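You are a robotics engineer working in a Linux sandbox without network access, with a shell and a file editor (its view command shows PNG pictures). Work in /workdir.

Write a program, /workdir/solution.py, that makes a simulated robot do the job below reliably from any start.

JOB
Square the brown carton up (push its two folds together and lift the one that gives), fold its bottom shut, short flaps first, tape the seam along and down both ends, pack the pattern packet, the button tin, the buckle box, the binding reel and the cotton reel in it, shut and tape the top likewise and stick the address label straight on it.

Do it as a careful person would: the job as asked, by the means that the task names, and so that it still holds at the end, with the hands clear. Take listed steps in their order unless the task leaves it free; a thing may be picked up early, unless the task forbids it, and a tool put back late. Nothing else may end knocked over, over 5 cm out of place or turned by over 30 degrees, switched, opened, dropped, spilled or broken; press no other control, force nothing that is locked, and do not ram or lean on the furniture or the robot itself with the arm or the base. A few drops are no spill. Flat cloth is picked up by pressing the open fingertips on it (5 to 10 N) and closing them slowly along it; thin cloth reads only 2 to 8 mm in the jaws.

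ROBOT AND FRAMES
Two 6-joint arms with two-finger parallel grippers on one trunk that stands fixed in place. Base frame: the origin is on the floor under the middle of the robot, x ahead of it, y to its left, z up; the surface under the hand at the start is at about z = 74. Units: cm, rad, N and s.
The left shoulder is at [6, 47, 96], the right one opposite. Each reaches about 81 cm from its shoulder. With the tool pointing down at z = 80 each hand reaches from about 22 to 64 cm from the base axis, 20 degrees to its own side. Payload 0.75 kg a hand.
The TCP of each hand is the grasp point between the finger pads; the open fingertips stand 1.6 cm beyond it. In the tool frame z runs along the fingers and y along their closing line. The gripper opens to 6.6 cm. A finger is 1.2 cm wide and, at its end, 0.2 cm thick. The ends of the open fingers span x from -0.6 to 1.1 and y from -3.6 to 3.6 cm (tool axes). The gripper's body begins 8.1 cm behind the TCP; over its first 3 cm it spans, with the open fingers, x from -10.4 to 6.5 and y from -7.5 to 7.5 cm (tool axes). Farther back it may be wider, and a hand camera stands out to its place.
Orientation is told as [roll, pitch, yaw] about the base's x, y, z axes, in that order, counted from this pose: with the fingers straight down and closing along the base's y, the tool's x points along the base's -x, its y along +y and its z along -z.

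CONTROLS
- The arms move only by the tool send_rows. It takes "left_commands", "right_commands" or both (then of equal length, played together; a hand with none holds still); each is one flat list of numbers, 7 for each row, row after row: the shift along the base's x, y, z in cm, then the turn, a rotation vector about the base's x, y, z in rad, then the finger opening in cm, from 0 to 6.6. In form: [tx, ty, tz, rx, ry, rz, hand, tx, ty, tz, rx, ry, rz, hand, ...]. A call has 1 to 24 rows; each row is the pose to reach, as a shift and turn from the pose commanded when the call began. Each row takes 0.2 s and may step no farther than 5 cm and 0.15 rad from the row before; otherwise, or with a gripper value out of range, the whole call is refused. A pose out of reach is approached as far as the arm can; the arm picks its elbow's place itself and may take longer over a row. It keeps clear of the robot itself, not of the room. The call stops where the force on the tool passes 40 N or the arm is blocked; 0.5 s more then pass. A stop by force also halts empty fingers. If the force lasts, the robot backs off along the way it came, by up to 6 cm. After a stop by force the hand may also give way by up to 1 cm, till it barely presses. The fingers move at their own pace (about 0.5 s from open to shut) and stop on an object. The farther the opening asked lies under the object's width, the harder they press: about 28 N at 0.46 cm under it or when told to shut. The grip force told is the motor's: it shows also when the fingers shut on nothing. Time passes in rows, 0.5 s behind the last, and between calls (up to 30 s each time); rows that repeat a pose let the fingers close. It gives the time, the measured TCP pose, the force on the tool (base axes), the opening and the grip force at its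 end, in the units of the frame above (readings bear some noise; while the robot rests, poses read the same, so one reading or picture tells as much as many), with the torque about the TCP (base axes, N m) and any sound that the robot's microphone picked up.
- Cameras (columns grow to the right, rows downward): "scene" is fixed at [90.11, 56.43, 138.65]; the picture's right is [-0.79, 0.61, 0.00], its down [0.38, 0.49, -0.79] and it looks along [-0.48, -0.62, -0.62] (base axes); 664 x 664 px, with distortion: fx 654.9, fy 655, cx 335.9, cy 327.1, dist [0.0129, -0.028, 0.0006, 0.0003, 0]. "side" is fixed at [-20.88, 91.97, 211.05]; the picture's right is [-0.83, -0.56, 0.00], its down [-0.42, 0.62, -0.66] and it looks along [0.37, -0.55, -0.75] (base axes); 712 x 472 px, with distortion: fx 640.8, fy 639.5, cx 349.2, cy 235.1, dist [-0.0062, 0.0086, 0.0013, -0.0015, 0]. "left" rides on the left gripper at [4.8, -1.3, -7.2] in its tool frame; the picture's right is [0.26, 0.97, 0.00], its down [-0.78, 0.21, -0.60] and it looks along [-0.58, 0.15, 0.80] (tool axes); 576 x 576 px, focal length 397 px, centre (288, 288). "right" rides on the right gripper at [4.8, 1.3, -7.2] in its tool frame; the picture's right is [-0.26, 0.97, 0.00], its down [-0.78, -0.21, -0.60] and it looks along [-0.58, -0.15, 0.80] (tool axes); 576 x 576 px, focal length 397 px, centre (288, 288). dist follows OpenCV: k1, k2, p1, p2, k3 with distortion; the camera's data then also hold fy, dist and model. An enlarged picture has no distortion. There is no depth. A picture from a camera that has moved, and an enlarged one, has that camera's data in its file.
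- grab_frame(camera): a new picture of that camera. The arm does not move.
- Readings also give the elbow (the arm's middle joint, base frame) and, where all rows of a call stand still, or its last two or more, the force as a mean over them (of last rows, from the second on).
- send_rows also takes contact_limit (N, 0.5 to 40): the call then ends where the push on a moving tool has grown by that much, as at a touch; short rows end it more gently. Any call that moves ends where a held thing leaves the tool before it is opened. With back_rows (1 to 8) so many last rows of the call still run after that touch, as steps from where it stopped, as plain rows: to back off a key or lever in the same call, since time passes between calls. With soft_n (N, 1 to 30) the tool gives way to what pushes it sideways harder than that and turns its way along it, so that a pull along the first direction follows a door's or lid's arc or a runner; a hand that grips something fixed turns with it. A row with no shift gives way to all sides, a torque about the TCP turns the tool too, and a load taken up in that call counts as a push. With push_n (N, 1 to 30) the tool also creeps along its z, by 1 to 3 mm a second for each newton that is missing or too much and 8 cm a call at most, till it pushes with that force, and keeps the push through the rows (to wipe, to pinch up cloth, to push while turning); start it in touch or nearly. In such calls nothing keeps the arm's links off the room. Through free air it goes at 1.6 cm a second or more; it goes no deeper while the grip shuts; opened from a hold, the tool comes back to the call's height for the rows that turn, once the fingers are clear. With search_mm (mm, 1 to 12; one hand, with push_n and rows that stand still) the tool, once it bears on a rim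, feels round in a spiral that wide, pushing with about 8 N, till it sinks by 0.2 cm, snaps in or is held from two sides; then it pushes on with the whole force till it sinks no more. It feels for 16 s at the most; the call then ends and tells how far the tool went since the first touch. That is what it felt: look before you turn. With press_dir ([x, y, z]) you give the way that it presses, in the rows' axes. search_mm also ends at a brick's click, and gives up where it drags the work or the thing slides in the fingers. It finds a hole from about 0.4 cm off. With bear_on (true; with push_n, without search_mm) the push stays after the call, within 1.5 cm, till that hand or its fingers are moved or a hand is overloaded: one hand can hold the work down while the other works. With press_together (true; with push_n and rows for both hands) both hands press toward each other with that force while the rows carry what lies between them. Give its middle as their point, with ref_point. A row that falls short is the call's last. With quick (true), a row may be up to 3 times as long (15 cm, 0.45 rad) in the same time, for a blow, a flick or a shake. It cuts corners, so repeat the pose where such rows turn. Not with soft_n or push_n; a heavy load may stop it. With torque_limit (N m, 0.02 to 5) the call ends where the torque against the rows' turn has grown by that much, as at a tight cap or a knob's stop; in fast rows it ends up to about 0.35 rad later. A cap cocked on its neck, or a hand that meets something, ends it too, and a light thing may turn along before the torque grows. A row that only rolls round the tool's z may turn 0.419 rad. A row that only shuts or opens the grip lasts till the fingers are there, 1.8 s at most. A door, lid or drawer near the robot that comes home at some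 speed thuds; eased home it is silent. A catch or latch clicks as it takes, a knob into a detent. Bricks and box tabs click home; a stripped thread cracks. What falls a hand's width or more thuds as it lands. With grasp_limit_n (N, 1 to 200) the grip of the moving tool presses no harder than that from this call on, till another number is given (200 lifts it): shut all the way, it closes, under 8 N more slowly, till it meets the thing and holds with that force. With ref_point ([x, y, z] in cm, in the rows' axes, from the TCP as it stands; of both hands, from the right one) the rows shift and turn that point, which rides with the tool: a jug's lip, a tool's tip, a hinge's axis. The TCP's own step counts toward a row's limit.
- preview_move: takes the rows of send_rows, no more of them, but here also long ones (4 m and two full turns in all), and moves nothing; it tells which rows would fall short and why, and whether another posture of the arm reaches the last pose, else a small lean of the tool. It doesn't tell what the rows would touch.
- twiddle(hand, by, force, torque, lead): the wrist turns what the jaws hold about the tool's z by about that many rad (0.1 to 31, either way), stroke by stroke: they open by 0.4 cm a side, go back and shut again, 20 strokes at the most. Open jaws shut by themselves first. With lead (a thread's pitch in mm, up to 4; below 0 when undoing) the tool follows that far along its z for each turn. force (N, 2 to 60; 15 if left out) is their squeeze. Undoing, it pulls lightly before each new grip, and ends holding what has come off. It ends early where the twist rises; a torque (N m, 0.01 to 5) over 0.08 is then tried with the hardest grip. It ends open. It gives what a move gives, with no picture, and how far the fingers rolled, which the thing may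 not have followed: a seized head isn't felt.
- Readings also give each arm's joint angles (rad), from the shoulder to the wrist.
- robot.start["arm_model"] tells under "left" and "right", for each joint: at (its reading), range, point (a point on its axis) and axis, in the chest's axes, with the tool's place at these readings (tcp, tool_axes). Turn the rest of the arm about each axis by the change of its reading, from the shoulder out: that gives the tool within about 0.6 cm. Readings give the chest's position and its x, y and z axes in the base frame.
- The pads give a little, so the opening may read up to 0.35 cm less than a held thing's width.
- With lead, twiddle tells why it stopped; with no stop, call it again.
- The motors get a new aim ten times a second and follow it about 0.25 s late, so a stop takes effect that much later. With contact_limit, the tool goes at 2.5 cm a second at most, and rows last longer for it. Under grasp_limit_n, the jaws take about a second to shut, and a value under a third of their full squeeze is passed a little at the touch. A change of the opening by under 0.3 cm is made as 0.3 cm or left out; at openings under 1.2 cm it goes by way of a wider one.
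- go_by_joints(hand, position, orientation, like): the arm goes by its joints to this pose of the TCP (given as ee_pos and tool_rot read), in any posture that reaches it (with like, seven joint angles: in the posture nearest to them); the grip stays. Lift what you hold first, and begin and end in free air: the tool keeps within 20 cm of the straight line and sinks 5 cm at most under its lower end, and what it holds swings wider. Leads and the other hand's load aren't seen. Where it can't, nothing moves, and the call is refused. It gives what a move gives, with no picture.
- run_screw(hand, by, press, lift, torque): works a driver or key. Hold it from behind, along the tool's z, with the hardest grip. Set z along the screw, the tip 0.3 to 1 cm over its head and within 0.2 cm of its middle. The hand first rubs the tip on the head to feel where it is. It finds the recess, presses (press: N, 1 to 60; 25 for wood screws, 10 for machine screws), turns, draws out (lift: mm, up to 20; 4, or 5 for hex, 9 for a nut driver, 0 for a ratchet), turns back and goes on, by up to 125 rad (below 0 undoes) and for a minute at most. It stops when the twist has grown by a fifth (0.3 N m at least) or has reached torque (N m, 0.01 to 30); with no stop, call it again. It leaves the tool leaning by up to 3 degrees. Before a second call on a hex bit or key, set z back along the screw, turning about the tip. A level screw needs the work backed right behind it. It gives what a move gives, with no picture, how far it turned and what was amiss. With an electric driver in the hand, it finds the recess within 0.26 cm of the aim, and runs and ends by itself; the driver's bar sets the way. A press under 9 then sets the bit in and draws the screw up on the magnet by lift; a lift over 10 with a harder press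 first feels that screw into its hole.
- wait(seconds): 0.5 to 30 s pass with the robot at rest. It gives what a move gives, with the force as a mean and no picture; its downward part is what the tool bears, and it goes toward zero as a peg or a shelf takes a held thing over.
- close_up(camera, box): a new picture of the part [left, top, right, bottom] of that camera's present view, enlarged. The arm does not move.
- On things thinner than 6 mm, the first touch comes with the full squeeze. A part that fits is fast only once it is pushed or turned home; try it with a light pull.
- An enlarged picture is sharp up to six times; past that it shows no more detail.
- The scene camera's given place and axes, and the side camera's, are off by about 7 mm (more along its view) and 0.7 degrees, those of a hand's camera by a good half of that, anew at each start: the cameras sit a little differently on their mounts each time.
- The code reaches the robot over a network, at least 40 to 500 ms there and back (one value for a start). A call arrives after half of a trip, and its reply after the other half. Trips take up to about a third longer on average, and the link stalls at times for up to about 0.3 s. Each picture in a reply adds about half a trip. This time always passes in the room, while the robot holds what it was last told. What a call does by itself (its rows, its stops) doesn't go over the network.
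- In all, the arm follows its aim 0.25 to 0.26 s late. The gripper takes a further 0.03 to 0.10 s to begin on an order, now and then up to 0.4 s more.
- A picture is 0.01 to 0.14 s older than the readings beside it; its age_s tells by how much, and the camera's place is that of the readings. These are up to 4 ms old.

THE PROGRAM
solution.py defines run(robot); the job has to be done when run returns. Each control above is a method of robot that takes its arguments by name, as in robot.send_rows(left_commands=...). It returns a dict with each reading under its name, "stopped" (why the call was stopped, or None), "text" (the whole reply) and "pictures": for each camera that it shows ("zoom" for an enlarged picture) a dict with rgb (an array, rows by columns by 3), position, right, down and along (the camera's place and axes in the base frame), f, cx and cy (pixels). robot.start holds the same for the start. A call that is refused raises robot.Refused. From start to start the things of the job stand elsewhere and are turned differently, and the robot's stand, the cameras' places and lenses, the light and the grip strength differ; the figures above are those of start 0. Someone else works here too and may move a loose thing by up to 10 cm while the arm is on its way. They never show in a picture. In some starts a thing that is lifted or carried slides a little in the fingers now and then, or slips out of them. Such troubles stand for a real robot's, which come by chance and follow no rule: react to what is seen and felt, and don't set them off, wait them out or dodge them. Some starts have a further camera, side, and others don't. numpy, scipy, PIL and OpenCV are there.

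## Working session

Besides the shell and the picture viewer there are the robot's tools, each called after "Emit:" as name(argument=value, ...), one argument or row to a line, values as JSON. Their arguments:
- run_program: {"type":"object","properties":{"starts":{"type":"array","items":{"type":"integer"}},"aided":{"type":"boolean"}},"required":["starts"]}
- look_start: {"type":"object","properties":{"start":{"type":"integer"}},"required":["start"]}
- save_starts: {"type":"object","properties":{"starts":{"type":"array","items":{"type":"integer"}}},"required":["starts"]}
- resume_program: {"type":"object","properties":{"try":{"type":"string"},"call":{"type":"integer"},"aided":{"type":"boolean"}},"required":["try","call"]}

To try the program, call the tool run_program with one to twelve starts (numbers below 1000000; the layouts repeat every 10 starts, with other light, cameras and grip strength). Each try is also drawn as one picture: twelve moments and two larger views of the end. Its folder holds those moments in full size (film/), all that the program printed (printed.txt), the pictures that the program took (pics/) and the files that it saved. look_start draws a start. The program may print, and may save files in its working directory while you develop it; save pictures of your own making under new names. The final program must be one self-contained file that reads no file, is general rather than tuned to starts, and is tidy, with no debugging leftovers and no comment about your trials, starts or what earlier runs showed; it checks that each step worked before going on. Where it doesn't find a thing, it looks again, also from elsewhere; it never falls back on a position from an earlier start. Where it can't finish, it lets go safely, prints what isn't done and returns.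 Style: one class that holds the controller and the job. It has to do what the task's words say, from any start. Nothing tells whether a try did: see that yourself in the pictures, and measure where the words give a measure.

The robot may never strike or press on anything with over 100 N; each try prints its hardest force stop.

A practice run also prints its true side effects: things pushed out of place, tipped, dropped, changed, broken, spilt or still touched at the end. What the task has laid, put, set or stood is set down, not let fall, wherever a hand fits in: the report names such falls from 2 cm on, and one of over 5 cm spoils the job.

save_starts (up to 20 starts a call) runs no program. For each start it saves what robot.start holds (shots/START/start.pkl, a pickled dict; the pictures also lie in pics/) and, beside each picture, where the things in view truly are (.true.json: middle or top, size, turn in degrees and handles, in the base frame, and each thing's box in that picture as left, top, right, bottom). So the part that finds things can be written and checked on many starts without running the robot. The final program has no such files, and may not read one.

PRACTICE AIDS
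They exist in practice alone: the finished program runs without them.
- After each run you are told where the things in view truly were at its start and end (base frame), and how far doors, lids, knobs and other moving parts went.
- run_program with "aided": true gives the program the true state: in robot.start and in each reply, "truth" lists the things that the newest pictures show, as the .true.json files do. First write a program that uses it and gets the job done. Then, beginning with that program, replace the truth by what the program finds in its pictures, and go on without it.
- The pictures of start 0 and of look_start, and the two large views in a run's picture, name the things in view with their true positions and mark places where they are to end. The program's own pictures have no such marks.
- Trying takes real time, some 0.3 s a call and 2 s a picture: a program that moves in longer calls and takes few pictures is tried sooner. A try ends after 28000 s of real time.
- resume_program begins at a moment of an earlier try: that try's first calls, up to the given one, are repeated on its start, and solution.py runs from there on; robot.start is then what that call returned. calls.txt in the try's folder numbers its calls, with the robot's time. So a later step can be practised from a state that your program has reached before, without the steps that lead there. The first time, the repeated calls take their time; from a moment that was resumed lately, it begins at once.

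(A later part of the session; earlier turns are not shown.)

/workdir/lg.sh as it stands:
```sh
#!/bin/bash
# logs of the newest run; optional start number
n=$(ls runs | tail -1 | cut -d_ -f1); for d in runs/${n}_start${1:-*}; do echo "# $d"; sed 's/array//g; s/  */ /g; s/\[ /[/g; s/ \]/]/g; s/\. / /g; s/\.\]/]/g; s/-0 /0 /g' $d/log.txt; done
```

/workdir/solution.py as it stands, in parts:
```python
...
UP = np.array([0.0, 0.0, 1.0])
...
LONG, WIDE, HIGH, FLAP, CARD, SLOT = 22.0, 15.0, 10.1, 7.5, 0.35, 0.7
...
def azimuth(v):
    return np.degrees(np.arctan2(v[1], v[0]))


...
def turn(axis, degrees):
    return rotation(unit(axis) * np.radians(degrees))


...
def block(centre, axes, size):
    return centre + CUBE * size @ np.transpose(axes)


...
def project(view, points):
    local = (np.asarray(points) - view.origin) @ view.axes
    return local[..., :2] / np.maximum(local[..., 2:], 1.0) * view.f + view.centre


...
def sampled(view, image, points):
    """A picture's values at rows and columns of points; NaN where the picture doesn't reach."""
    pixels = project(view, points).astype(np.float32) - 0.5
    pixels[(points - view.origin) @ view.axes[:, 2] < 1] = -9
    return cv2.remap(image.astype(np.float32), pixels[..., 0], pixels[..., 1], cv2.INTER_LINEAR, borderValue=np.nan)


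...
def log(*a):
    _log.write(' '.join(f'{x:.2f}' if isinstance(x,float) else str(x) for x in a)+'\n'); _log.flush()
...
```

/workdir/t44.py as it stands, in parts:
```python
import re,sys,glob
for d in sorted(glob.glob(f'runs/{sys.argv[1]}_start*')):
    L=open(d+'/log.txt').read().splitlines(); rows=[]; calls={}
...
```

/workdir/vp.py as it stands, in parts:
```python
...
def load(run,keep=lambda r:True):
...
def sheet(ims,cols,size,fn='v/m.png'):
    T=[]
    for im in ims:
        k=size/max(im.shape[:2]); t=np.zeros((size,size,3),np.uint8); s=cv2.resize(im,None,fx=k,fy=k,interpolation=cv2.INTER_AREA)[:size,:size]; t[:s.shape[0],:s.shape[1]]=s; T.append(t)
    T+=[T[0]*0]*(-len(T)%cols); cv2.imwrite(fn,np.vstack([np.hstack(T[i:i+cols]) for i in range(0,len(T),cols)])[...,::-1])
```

```bash
cd /workdir && ./lg.sh 136 | sed -n '/#29[0-9] /,$p' | sed 's/th=87 B\[f90[^]]*\]//; s/T\[[^]]*\]//' | cut -c1-170 | head -60; ./lg.sh 122 | sed -n '/#34[0-9] /,$p' | sed 's/th=87 B\[f90[^]]*\]//; s/T\[[^]]*\]//' | cut -c1-170 | tail -22
```

```text
#291 search button tin [49.5 39.5 0] 1.00
#293 fit [49.4 40 0 74.9] v1 0.00 L13 button tin err[-0.6 0.6 1.2] yaw -88.0
#299 button tin gap 5.24 le[0 0 -0.1]F[1 1 4]   C[39.2 -1.1 79.2] y87
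 !! #300 put_in:1512 stopped in row 4 (left hand): the held thing left the tool; the commanded pose is now the 
#304 fit [39 -0.7 87.4 87.6 -15.7 -0.7 -17.5 1.5] v2 0.03 L43 err[-0.2 0.3 0 0.6 0.2] th=87 B[b90]  C[39.2 -1.1 79.2] y87
#308 put gap 0.0 le[-0.1 -0.1 0.1]F[1 -2 4]   C[39.2 -1 79.2] y87
#313 search button tin [49.5 40 0] 1.00
#315 fit [49.7 40.1 0 75] v1 0.00 L12 button tin err[-0.5 0.5 1.3] yaw -89.0
 MOVED #317 button tin [50.2 39.6 76.1] [56 39 76.1] near7
 MOVED #318 button tin [56 39 76.1] [57.2 38.8 76.1] near8
#321 button tin gap 0.0 le[0.1 0.1 -0.3]F[3 1 2]   C[39.2 -1.1 79.2] y87
#326 search button tin [56.5 39.5 0] 1.00
#328 fit [56.7 39.4 0 75] v1 0.00 L12 button tin err[-0.5 0.6 1.3] yaw -90.0
#334 button tin gap 5.24 le[0 0.1 -0.1]F[3 0 4]   C[39.2 -1.1 79.2] y87
 MOVED #336 button tin [57.5 38.9 83.7] [56.2 36.8 76.1] near17
 !! #336 put_in:1516 stopped in row 4 (left hand): the held thing left the tool; the commanded pose is now the 
#337 put gap 3.25 le[0 0 0]F[13 -2 0]   C[39.2 -1.1 79.2] y87
 MOVED #342 button tin [56 36.5 76.1] [53.5 33.7 76.1] near7
 MOVED #342 buckle box [50.3 30.4 76] [49.3 29.2 76] near13
#346 search button tin [53 34 0] 1.00
#348 fit [52.8 34.3 0 74.9] v1 0.00 L13 button tin err[-0.6 0.6 1.2] yaw -82.0
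#354 button tin gap 0.0 le[0.3 -0.8 1.2]F[-4 0 16]   C[39.2 -1.1 79.2] y87
 MOVED #355 buckle box [51.9 30.7 76.8] [50.2 29.4 76] near7
TROUBLE pack the goods Trouble('the button tin does not get into the carton') ['pack:1542']
#340 fit [39.3 -0.6 88.3 87.8 -19.6 -2.1 -20.8 1.5] v2 0.03 L46 err[0.3 0.2 0 -0.1 0.4]   C[39 -0.8 79.2] y88
#344 put gap 3.91 le[-0.2 0 0]F[2 -2 2]   C[39 -0.8 79.2] y88
#349 search binding reel [50.5 57.5 0] 1.00
#351 fit [50 57.5 0 75.3] v1 0.00 L12 binding reel err[-0.5 0.5 1.5] yaw -150.0
 MOVED #353 binding reel [50.5 57 76] [48.5 52.5 76] near6
 MOVED #354 binding reel [48.5 52.5 76] [48.1 51.4 76] near7
 MOVED #355 binding reel [48.1 51.4 76] [47.8 52.6 77.6] near6
#357 binding reel gap 0.0 le[0.3 -0.5 0.4]F[-4 -2 12] 
 MOVED #358 binding reel [49 54.6 77.7] [48 51.5 77.7] near6
 MOVED #359 binding reel [48 51.5 77.7] [47.1 51.8 84.3] near6
 MOVED #360 binding reel [47.1 51.8 84.3] [30.3 46.4 107.9] near6
#362 search binding reel [54.5 71.5 0] 0.00
 MOVED #363 binding reel [30.1 46.4 107.9] [36.2 42.7 104.6] near6
#364 search binding reel [62 69.5 0] 0.00
 MOVED #365 binding reel [36.2 42.6 104.5] [34.6 41.2 76.6] near31
 !! #365 find:774 heard:thud
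#366 search binding reel [62 69.5 0] 0.00
#368 search binding reel [49.5 72.5 0] 0.00
#371 search binding reel [50 72.5 0] 0.00
#373 search binding reel [50 72.5 0] 0.00
TROUBLE pack the goods Trouble('the binding reel is not to be seen') ['pack:1539', 'put_in:1500', 'find:776']
```

```bash
cd /workdir && for g in "pattern packet" "button tin" "buckle box" "binding reel" "cotton reel" "address label"; do echo "$g: $(./lg.sh | grep "fit.*$g err" | sed -E 's/.*fit \[([^ ]*) ([^ ]*) ([^ ]*) ([^ ]*)\] v. ([0-9.]*) L([0-9]*).*err\[([^ ]*) ([^ ]*) .*/(\7,\8 z\4 \5 L\6)/' | tr '\n' ' ')"; done; ./lg.sh 124 | tail -12 | grep fit | cut -c1-210;  ./lg.sh 129 | tail -12 | grep fit | cut -c1-210; ./lg.sh 127 | grep -A2 -E "gun gap" | head -8 | cut -c1-200; ./lg.sh 127 | grep -E "#1[67][0-9] fit" | cut -c1-200
```

```text
pattern packet: (-0.7,0.1 z74.8 0.00 L31) (-0.3,0.4 z74.9 0.00 L35) (0.6,-0.5 z75 0.00 L28) (0.2,-0.8 z74.9 0.00 L34) (0.3,-0.7 z74.8 0.00 L37) (-0.6,0.6 z74.6 0.00 L32) (0,-0.3 z75 0.00 L36) (-0.5,-0.3 z74.9 0.00 L33) (0.2,-0.8 z74.8 0.00 L37) (-0.4,0.2 z74.6 0.00 L35) 
button tin: (-0.7,0.2 z75 0.00 L12) (-0.3,0.6 z75.3 0.00 L13) (0.5,-0.5 z75.2 0.00 L12) (-0.1,-0.6 z75.2 0.00 L13) (0.1,-0.3 z75.1 0.00 L12) (-0.6,0.5 z75.1 0.00 L13) (0,-0.1 z75.4 0.00 L13) (-0.6,0 z75.1 0.00 L12) (0.3,-0.5 z75.1 0.00 L13) (-0.6,0.6 z74.9 0.00 L13) (-0.5,0.5 z75 0.00 L12) (-0.5,0.6 z75 0.00 L12) (-0.6,0.6 z74.9 0.00 L13) 
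buckle box: (-0.6,-0.1 z74.7 0.08 L23) (-0.7,0.2 z74.7 0.06 L22) (-0.3,0.5 z74.9 0.06 L21) (0.4,-0.7 z74.9 0.04 L22) (0.2,-0.8 z74.9 0.03 L22) (0.3,-0.6 z74.7 0.03 L23) (-0.5,0.4 z74.6 0.03 L23) (-0.1,-0.3 z74.7 0.05 L23) (-0.5,-0.2 z74.8 0.08 L23) (0.2,-0.8 z74.9 0.04 L21) 
binding reel: (-0.9,0.2 z75.2 0.00 L12) (-0.5,0.5 z75.3 0.00 L12) (0.3,-0.5 z75.4 0.00 L13) (-0.2,-0.6 z75.4 0.00 L12) (0.2,-0.5 z75.4 0.00 L12) (-0.7,0.5 z75.2 0.00 L12) (0,-0.1 z75.4 0.00 L12) (-0.6,0 z75.3 0.00 L12) (0,-0.6 z75.3 0.00 L12) 
cotton reel: (-0.6,-0.5 z74.8 0.00 L20) (0.5,-0.9 z74.9 0.00 L15) (0.3,-1.1 z75 0.00 L15) (0.3,-0.7 z75.1 0.00 L19) (-0.5,0.5 z75 0.02 L15) (0.1,-0.3 z75.4 0.02 L13) (-0.5,-0.6 z74.9 0.00 L17) (0.5,-0.9 z75.3 0.01 L15) 
address label: (-0.4,0.5 z82.6 0.03 L45) (-0.6,0.2 z84.6 0.01 L73) (-0.3,-0.3 z82.5 0.01 L60) (0.1,-0.4 z84.7 0.00 L72) (-0.7,-0.2 z82.6 0.05 L50) (-0.3,-0.3 z84.6 0.00 L71) (-0.5,1 z83.4 0.09 L27) (-0.3,0.6 z84.7 0.00 L51) (-0.3,-0.1 z82.8 0.01 L67) (0,-0.1 z84.7 0.01 L67) (-0.7,-0.5 z82.7 0.05 L31) (-0.2,-0.3 z84.6 0.01 L62) 
#374 fit [38.4 -0.2 89 88.4 -16.8 15 -15.7 35.5] v2 0.01 L64 
#384 fit [38.4 -0.2 89 88.3 -16.8 15 -17.1 33.6] v2 0.01 L67 
#394 fit [38.5 -0.2 88.8 88.4 -16.7 15.5 -16.4 32.1] v2 0.02 L65 
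#379 fit [39.5 -0.9 88.4 88.6 -16.6 18.8 -19.3 33.1] v2 0.00 L79 
#389 fit [39.5 -0.9 88.3 88.7 -17 18.4 -19.1 31.6] v2 0.01 L81 
#399 fit [39.5 -0.9 88.4 88.6 -16.5 13.8 -19.1 34.9] v2 0.02 L82 
#158 gun gap 2.17 q [0.4 0.4 2.6 -2.9 0.7 -0]
#162 fit [50.7 0.2 0.1] v3 0.17 L18 gun err[-0.7 -0.3 0] tilt 12/10 yaw 8.0
#167 fit [49.1 -0.1 -0.5] v3 0.20 L10 gun err[-0.5 -0.3 0.8] tilt 87/91 yaw 146.0
--
#192 gun gap 2.17 q [0.4 0.4 2.6 -2.9 0.6 -0]
#196 fit [50.5 0.2 0.1] v3 0.18 L21 gun err[-0.7 -0.2 -0.1] tilt 13/10 yaw 9.0
#201 fit [49 0 -0.6] v3 0.21 L9 gun err[-0.5 -0.4 0.7] tilt 88/91 yaw 148.0
--
#162 fit [50.7 0.2 0.1] v3 0.17 L18 gun err[-0.7 -0.3 0] tilt 12/10 yaw 8.0
#167 fit [49.1 -0.1 -0.5] v3 0.20 L10 gun err[-0.5 -0.3 0.8] tilt 87/91 yaw 146.0
#173 fit [50 0.2 -0] v3 0.17 L20 gun err[-0.5 -0.1 0.4] tilt 12/9 yaw 9.0
```

```bash
cd /workdir && ./lg.sh 120 | sed -n 2,48p | cut -c1-200
```

```text
== #0 find the carton t0 real0
#3 search flat carton [41 -3 82] 0.85
#40 calibrated [40.3 -3.1 83] 0.002 [1.5 0.1 -0.2 -1.7 -1.2 -2.3] [1.1 -0.1 0.2 -3.1 1 3.6] [6.9 3.3]
== #40 square the carton up t76 real164
#42 search tape gun [46.5 -40 5] 0.00
#44 search tape gun [46.5 -40.5 5] 0.90
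#46 fit [40.3 -3.1 83] v2 0.01 L91 err[-0.5 -0.4 0.2 -0.5 0] th=2 C[39.9 -10.1 74.4] y83
#46 gaps [40.3 -3.1 83] 3.6 -> [41.1 -2.7 84.2] 1.3 gun [46.5 -40.5 5]
#53 fit [41.1 -2.7 84.5] v2 0.01 L89 
#53 gaps [41.1 -2.7 84.5] 1.3 -> [41.1 -2.7 84.5] 1.3 gun [46.5 -40.5 5]
#56 fit [41.1 -2.7 84.5] v2 0.00 L86 err[-0.5 -0.1 -0.2 -0.5 0] th=2 C[40.8 -10 74.8] y85
#58 landed 74.05 74.07 17.5 18.7
#62 lifted 0.42 0.85 36.76 35.89
#65 over le[0.4 0.8 -0]F[-11 21 5] re[0.6 -0.9 0.4]F[-11 -17 8] th=135 C[41.1 -9.4 91] y83
#69 free le[-0.1 0 -0.3]F[7 -4 -4] re[-0.1 -0.2 -0.1]F[5 2 -1] th=68 C[41.4 -4.4 81.3] y85
#72 fit [41.2 -2 84.7 68.9] v2 0.02 L79 
#76 pinched le[0.1 0 -0.2]F[1 -2 -4] re[0.1 0 0.2]F[1 0 -1] th=68 B[b-6] C[39.9 -4.3 83.5] y84 TILT78
#78 up le[0.3 0 0.4]F[0 1 2] re[0.1 0 0.2]F[2 1 -1] th=74 C[39.1 0.4 87.5] y101 TILT3
#83 fit [38.8 0.2 100.2 105.9 -0.5 0.8 -0.2 0.3] v2 0.03 L88 
== #83 fold the bottom shut t148 real305
#86 anchor gap 0.23
#88 fit [38.6 0.1 100.3 106.7 -0.5 0.8 -1.5 -0.4] v2 0.00 L78 err[-0.6 -0.1 0 -0.9 0.8] th=74 C[39.2 0.2 86.7] y101
#93 30 le[0 0.1 -0.1]F[2 0 5] re[0.6 -0.5 -0.1]F[-5 -12 -1] th=81 B[b-3 r34] C[39.2 1.1 86.7] y101
 MOVED #94 pattern packet [46.2 17.1 75.9] [46.4 18.5 75.9] near27
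 MOVED #94 button tin [51.3 26 76.1] [51.5 27.4 76.1] near35
 MOVED #94 buckle box [42.3 26.6 76] [42.5 28 76] near32
 MOVED #94 binding reel [51.9 34.6 76] [52.1 36 76] near41
 MOVED #94 cotton reel [42.9 35.2 77.4] [43.1 36.6 77.4] near38
#95 90 le[2.9 1.8 -0.2]F[8 5 5] re[-0.3 0.3 2.8]F[-5 -10 26] th=70 B[f-3 b-33 r62] T[f-5] C[42.4 3.2 86.6] y113
 !! #96 fold_short:1065 stopped in row 3 (right hand): the force on the tool passed its limit at 48 N (the reading
#97 over le[3.2 1.9 -0.2]F[1 -2 1] re[0 0 0]F[-4 -4 3] th=71 B[f-3 b-30 r62] T[f-5] C[42.7 3.4 86.6] y112
#99 let le[3.1 1.8 -0.1]F[1 -1 1] re[0 0.1 -0.3]F[-1 1 -4] th=77 B[f-2 b-15 r33] T[f2] C[42.4 3 86.8] y105
#103 fit [42 2.8 104.8 104.6 -14.3 -0.2 -3.7 17.7] v2 0.01 L71 err[-0.5 -0.3 -0.2 -0.6 1.3] th=77 B[f-2 b-15 r33] T[f2] C[42.5 3 86.8] y105
#107 30 le[3.1 1.8 -0.1]F[2 1 1] re[-0.6 0.4 -0.2]F[-8 -10 -2] th=77 B[f-2 b-15 r42] C[42.3 3 86.7] y105
 MOVED #108 pattern packet [46.6 19.2 75.9] [47.1 21 75.9] near26
 MOVED #108 button tin [51.6 28 76.1] [51.9 29.9 76.1] near34
 MOVED #108 buckle box [42.7 28.6 76] [43 30.4 76] near31
 MOVED #108 binding reel [52.1 36.6 76] [52.2 38.5 76] near40
 MOVED #108 cotton reel [43.2 37.1 77.4] [43.3 38.9 77.4] near37
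#109 90 le[6.3 4.1 -0.2]F[7 7 -1] re[-1 0.8 3.3]F[-3 -5 24] th=68 B[f-7 b-33 r60] T[f-3] C[46.1 5.8 86.6] y116
 !! #110 fold_short:1065 stopped in row 4 (right hand): the force on the tool passed its limit at 45 N (the reading
#111 over le[7 4.4 -0.2]F[2 -2 1] re[0 0 0]F[-8 -8 0] th=69 B[f-6 b-31 r59] T[f-4] C[46.7 6 86.6] y113
#113 let le[6.7 4.2 -0.2]F[1 -2 0] re[0 0.2 -0.4]F[-1 0 -4] th=72 B[f-3 b-16 r33] T[f2] C[46.3 5.5 86.7] y109
#117 fit [45.9 5.3 109.1 109.6 -16.5 -0.2 -4.2 67.8] v2 0.01 L63 err[-0.4 -0.2 0 -0.2 1.6] th=72 B[f-3 b-16 r33] T[f2] C[46.3 5.5 86.7] y109
#121 fit [46 5.3 109.3 110.4 -16.5 2.4 -3.1 64.7] v2 0.02 L94 err[-0.4 -0.2 0 0 2.4] th=72 B[b-16 r33] T[f2 l2] C[46.4 5.5 86.6] y109
#124 anchor gap 0.23
#126 fit [46 5.3 109.4 110.5 -16.3 1.3 -3.8 65.6] v2 0.01 L65 err[-0.4 -0.1 -0.2 -0.1 2.3] th=72 B[f-2 b-16 r33] C[46.3 5.5 86.8] y109
```

View /workdir/runs/067_start120/film.png

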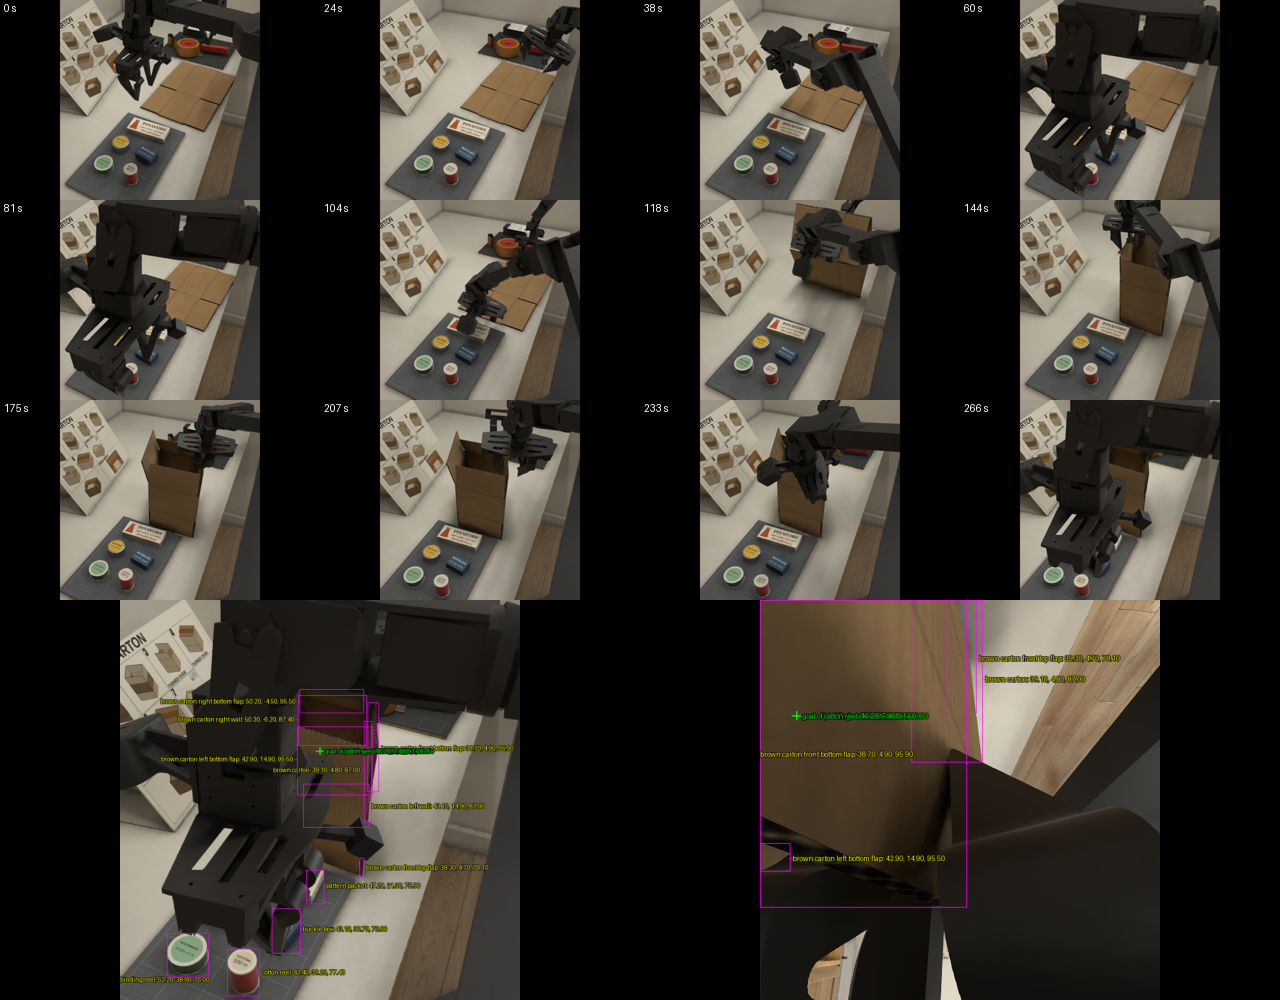

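```bash
cd /workdir && cat > t53.py <<'EOF'
from vp import *
import sys
from solution import *
ims=[]
for a in sys.argv[2:]:
    s,k=a.split(':'); R=load(f'{sys.argv[1]}_start{s}',lambda r:r['tag']=='tape'); r=R[int(k)]
    for v in (r['views'][0],r['views'][-2],r['views'][-1]):
        px=project(v,block(r['rim']-UP*3,turn(UP,azimuth(r['along'])),(25,17,8))); lo=np.maximum(px.min(0),0).astype(int); hi=px.max(0).astype(int)
        ims.append(v.rgb[lo[1]:hi[1],lo[0]:hi[0]])
sheet(ims,6,260)
EOF
python3 t53.py 067 126:0 126:1 128:0 128:1 123:0 125:0
```

```text
(no output)
```

View /workdir/v/m.png

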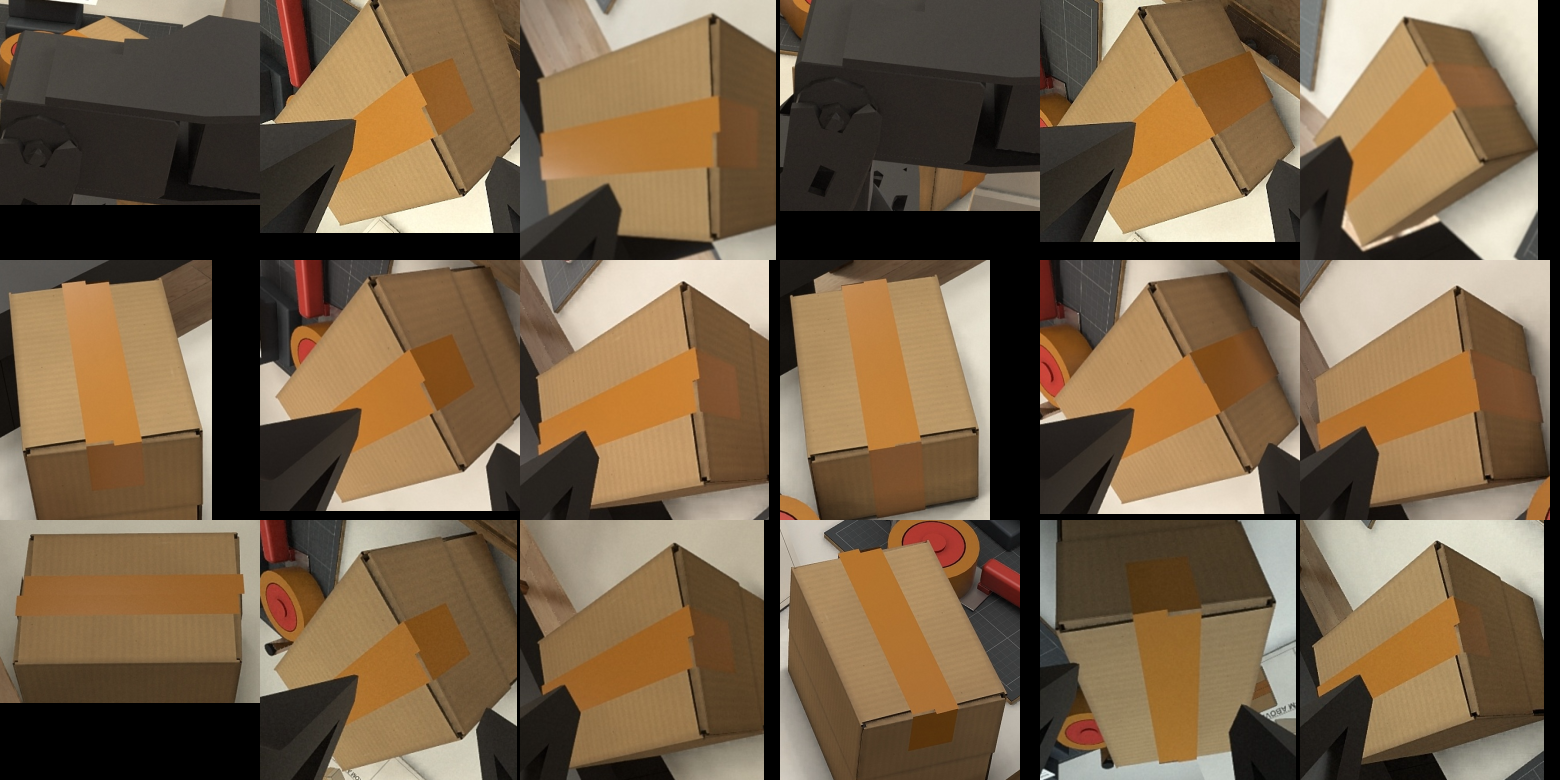

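```bash
cd /workdir && cat > t54.py <<'EOF'
from vp import *
import sys
from solution import *
rows=[]
for d in sorted(glob.glob(f'runs/{sys.argv[1]}_start*')):
    ims=[]
    for r in load(d[5:],lambda r:r['tag']=='tape'):
        al=r['along']; ac=np.cross(al,UP); top=r['rim']+UP*0.25
        for v,sg in ((r['views'][-1],-1),(r['views'][-2],1)):
            z,b=np.meshgrid(np.arange(1,-10.5,-0.1),np.arange(-4.5,4.5,0.1),indexing='ij'); P=top+al*sg*(LONG/2+CARD)+z[...,None]*UP+b[...,None]*ac
            im=np.nan_to_num(np.stack([sampled(v,v.rgb[...,c],P) for c in range(3)],-1))+2; g=np.log(im[...,0]/im[...,2]); base=np.median(g[20:,:10]); 
            t=np.clip(128+(g-base)*(450 if sg<0 else 130),0,255).astype(np.uint8); t=np.stack([t]*3,-1); t[10::10,:6]=(255,0,0); t[60,:14]=(0,255,0); t[:,-1]=255; ims.append(t)
    if ims:
        im=np.hstack(ims+[ims[0]*0]*(4-len(ims)))[:,:360].copy(); cv2.putText(im,d[-3:],(20,110),0,0.4,(255,255,0)); rows.append(im)
rows+=[rows[0]*0]*(-len(rows)%4); cv2.imwrite('v/m.png',np.vstack([np.hstack(rows[i:i+4]) for i in range(0,len(rows),4)])[...,::-1])
EOF
python3 t54.py 067
```

```text
(no output)
```

View /workdir/v/m.png

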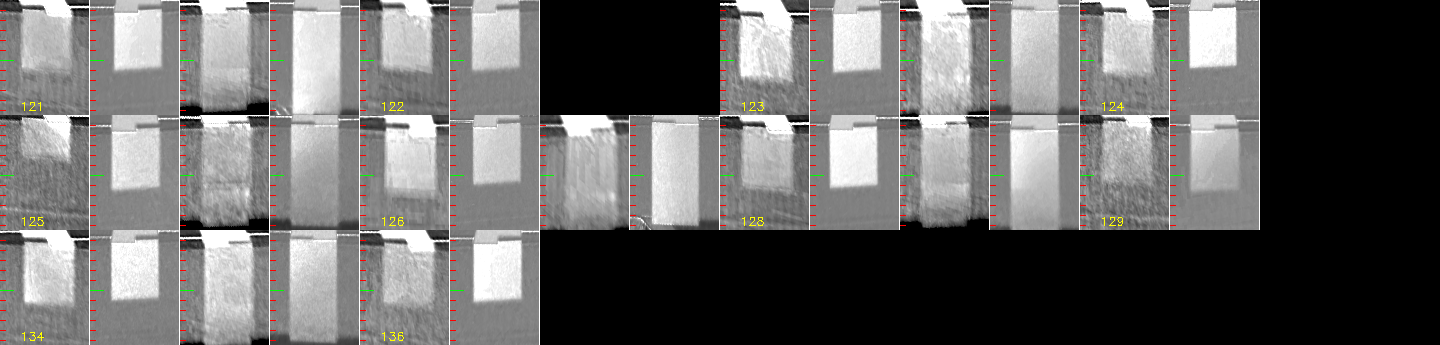

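```bash
cd /workdir && for s in 125 121; do ./lg.sh $s | grep -E "roller|left seam" | head -27 | cut -c1-110 | sed 's/roller//'; echo; done; for s in 121 122 123 124 125 126 128 129 134 136; do ./lg.sh $s | grep -E "roller" | awk '{printf "%s", ($NF=="rip")?"R":($NF=="snap")?"S ":"."}'; echo " $s"; done
```

```text
#178 left seam -0.10 0.93 strip -0.65 0.59
#179  [-13.9 0.1 -6.2] miss [0 0 0] F [20 8 1] 
#180  [-12.1 0.3 -6.1] miss [0.4 -0.2 -0] F [22 6 0] 
#181  [-11.9 0 -4.5] miss [0.6 -0.2 -0] F [6 0 -8] 
#182  [-11.5 -0.2 -2.4] miss [1 -0.1 -0] F [-14 -10 -11] rip
#183  [-11.3 -0.6 1.4] miss [1 0.2 -0] F [17 9 3] 
#184 left seam -0.60 0.95 strip -0.35 0.89
#185  [-10.2 0.3 1] miss [0.3 0.1 -0] F [14 10 3] rip
#186  [-10.6 0.6 0.8] miss [0.3 -0.2 -0.4] F [4 2 12] 
#187  [-8.8 0.4 0.8] miss [0.3 -0.4 -0.4] F [6 3 14] rip
#188  [-4.5 0.4 0.7] miss [0.3 -0.6 -0.5] F [6 2 14] rip
#189 left seam -0.40 3.23 strip -0.55 0.76
#193  [-4 0.1 0.7] miss [0.3 -0.6 -0.5] F [6 2 14] 
#194  [2.1 -0.3 -0.1] miss [0.3 -0.5 -1.4] F [2 2 8] rip, rip
#195  [7.7 -0.2 -0.8] miss [0.3 -0.4 -2.1] F [2 -7 6] rip, rip
#196  [14.2 -0.9 -4] miss [0.3 0.1 -3.5] F [2 -9 -5] rip
#197  [13 0.1 -3.9] miss [0.1 0.1 -0.5] F [-1 1 -2] 
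#198  [11 0 -3.3] miss [-1.3 0.1 0.7] F [-6 12 -6] 
#199  [10.3 0.1 -2.3] miss [-2.4 0.1 1.6] F [-6 13 -4] rip
#200  [9.9 0.1 -1.5] miss [-2.6 0 1.8] F [-8 13 -5] 
#201  [9.8 0.1 -2.9] miss [-2.7 0 1.8] F [-6 4 2] rip
#202  [9.9 0 -4.8] miss [-2.6 0 1.8] F [-7 4 1] 
#203  [16.2 0 -2.8] miss [-2.6 0 1.8] F [0 1 -10] 
#204  [7.8 -0.2 10.2] miss [0 0.1 0] F [-3 -9 -12] snap
#433 left seam -0.10 1.38 strip -0.70 0.70
#434  [-13.6 0 -4.9] miss [0 0 0] F [17 7 -2] 
#435  [-11.9 0.2 -4.7] miss [0.7 -0.1 -0] F [19 4 -2] 

#184 left seam 0.30 1.12 strip -0.35 0.36
#185  [-13.6 0 -5.3] miss [0 0 0] F [18 7 1] 
#186  [-12 0.3 -5.2] miss [0.5 -0.1 -0] F [17 3 -1] 
#187  [-11.8 0.1 -5.1] miss [0.8 -0.2 -0] F [20 5 0] 
#188  [-11.5 -0.1 -3.8] miss [1.1 -0.1 -0] F [-9 -9 -9] rip
#189  [-11.2 -0.1 -1.4] miss [1.3 -0.1 -0] F [-11 -10 -11] rip
#190  [-11.2 -0.1 2.5] miss [1.3 0 -0] F [2 0 -8] 
#191 left seam -0.30 1.16 strip -0.40 0.83
#192  [-9.8 -0.1 1.4] miss [0.4 0 -0] F [15 8 4] 
#193  [-10.1 0.2 1.3] miss [0.4 -0.1 0.1] F [-6 -5 4] rip
#194  [-7.8 0.3 1.3] miss [0.4 -0.2 0.1] F [8 4 10] rip
#195  [-3.8 0.1 1.2] miss [0.4 -0.3 0.1] F [7 3 11] rip
#196 left seam -0.60 2.15 strip -0.45 0.86
#201  [-3.3 0 1.1] miss [0.4 -0.3 -0.1] F [5 3 12] 
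#202  [2.5 -0.3 0.8] miss [0.4 -0.2 -0.4] F [1 -3 7] rip
#203  [8.8 -0.2 0] miss [0.4 0 -1.3] F [1 -11 1] rip, rip
#204  [14.5 -0.6 -2.4] miss [0.4 0.2 -2.7] F [2 -14 -7] rip
#205  [13.6 0.1 -2.6] miss [0.2 0.2 0.1] F [-2 1 -1] 
#206  [11.7 0.2 -2] miss [-1.1 0.1 1.1] F [-5 15 -3] 
#207  [10.8 0.2 -1.1] miss [-1.8 0 1.7] F [-6 16 -4] rip
#208  [10.7 0.2 -0.6] miss [-1.8 -0.1 1.7] F [-7 17 -3] 
#209  [10.5 -0.1 -2.3] miss [-2 -0.1 1.9] F [-6 4 0] 
#210  [10.5 0 -3.9] miss [-2 -0.1 1.8] F [-6 5 0] rip
#211  [17.3 0 -2.2] miss [-2 -0.1 1.8] F [-1 0 -8] 
#212  [8.3 -0.1 11.3] miss [0 0 0] F [-1 -4 -9] snap
#453 left seam 0.10 0.84 strip 0.15 0.78
#454  [-13.5 0.1 -5] miss [0 0 0] F [16 6 -3] 

...RR..RRR.RRR..R..R.S .R.RRR..RR.RRR...R.R.S  121
.RRR..RRR.RRR..RRR.. 122
.R.RR..RRR.RRR..R.RR.S .R.RR...RR.RRR..R..RR.S  123
.RR...R.RR.RRR.RR.RR.S  124
...R.R.RR.RRR..R.R..S ..RRR..RRR.RRR..R.RRR. 125
.RRR..RRR.RRR.RR.R...RRRR..RR.RRR..R.RR.S  126
.R.R..RRR.RRR..RRRR.S .R.RRR..RR.RRR...R.R.. 128
.R.RR..RRR.RRR..R..RR.S  129
.RRR..RRR.RRR..R.RR.S .RRR..RRR.RRR..R.RR.S  134
..R.R.RRR.RRR.R...R.S  136
```

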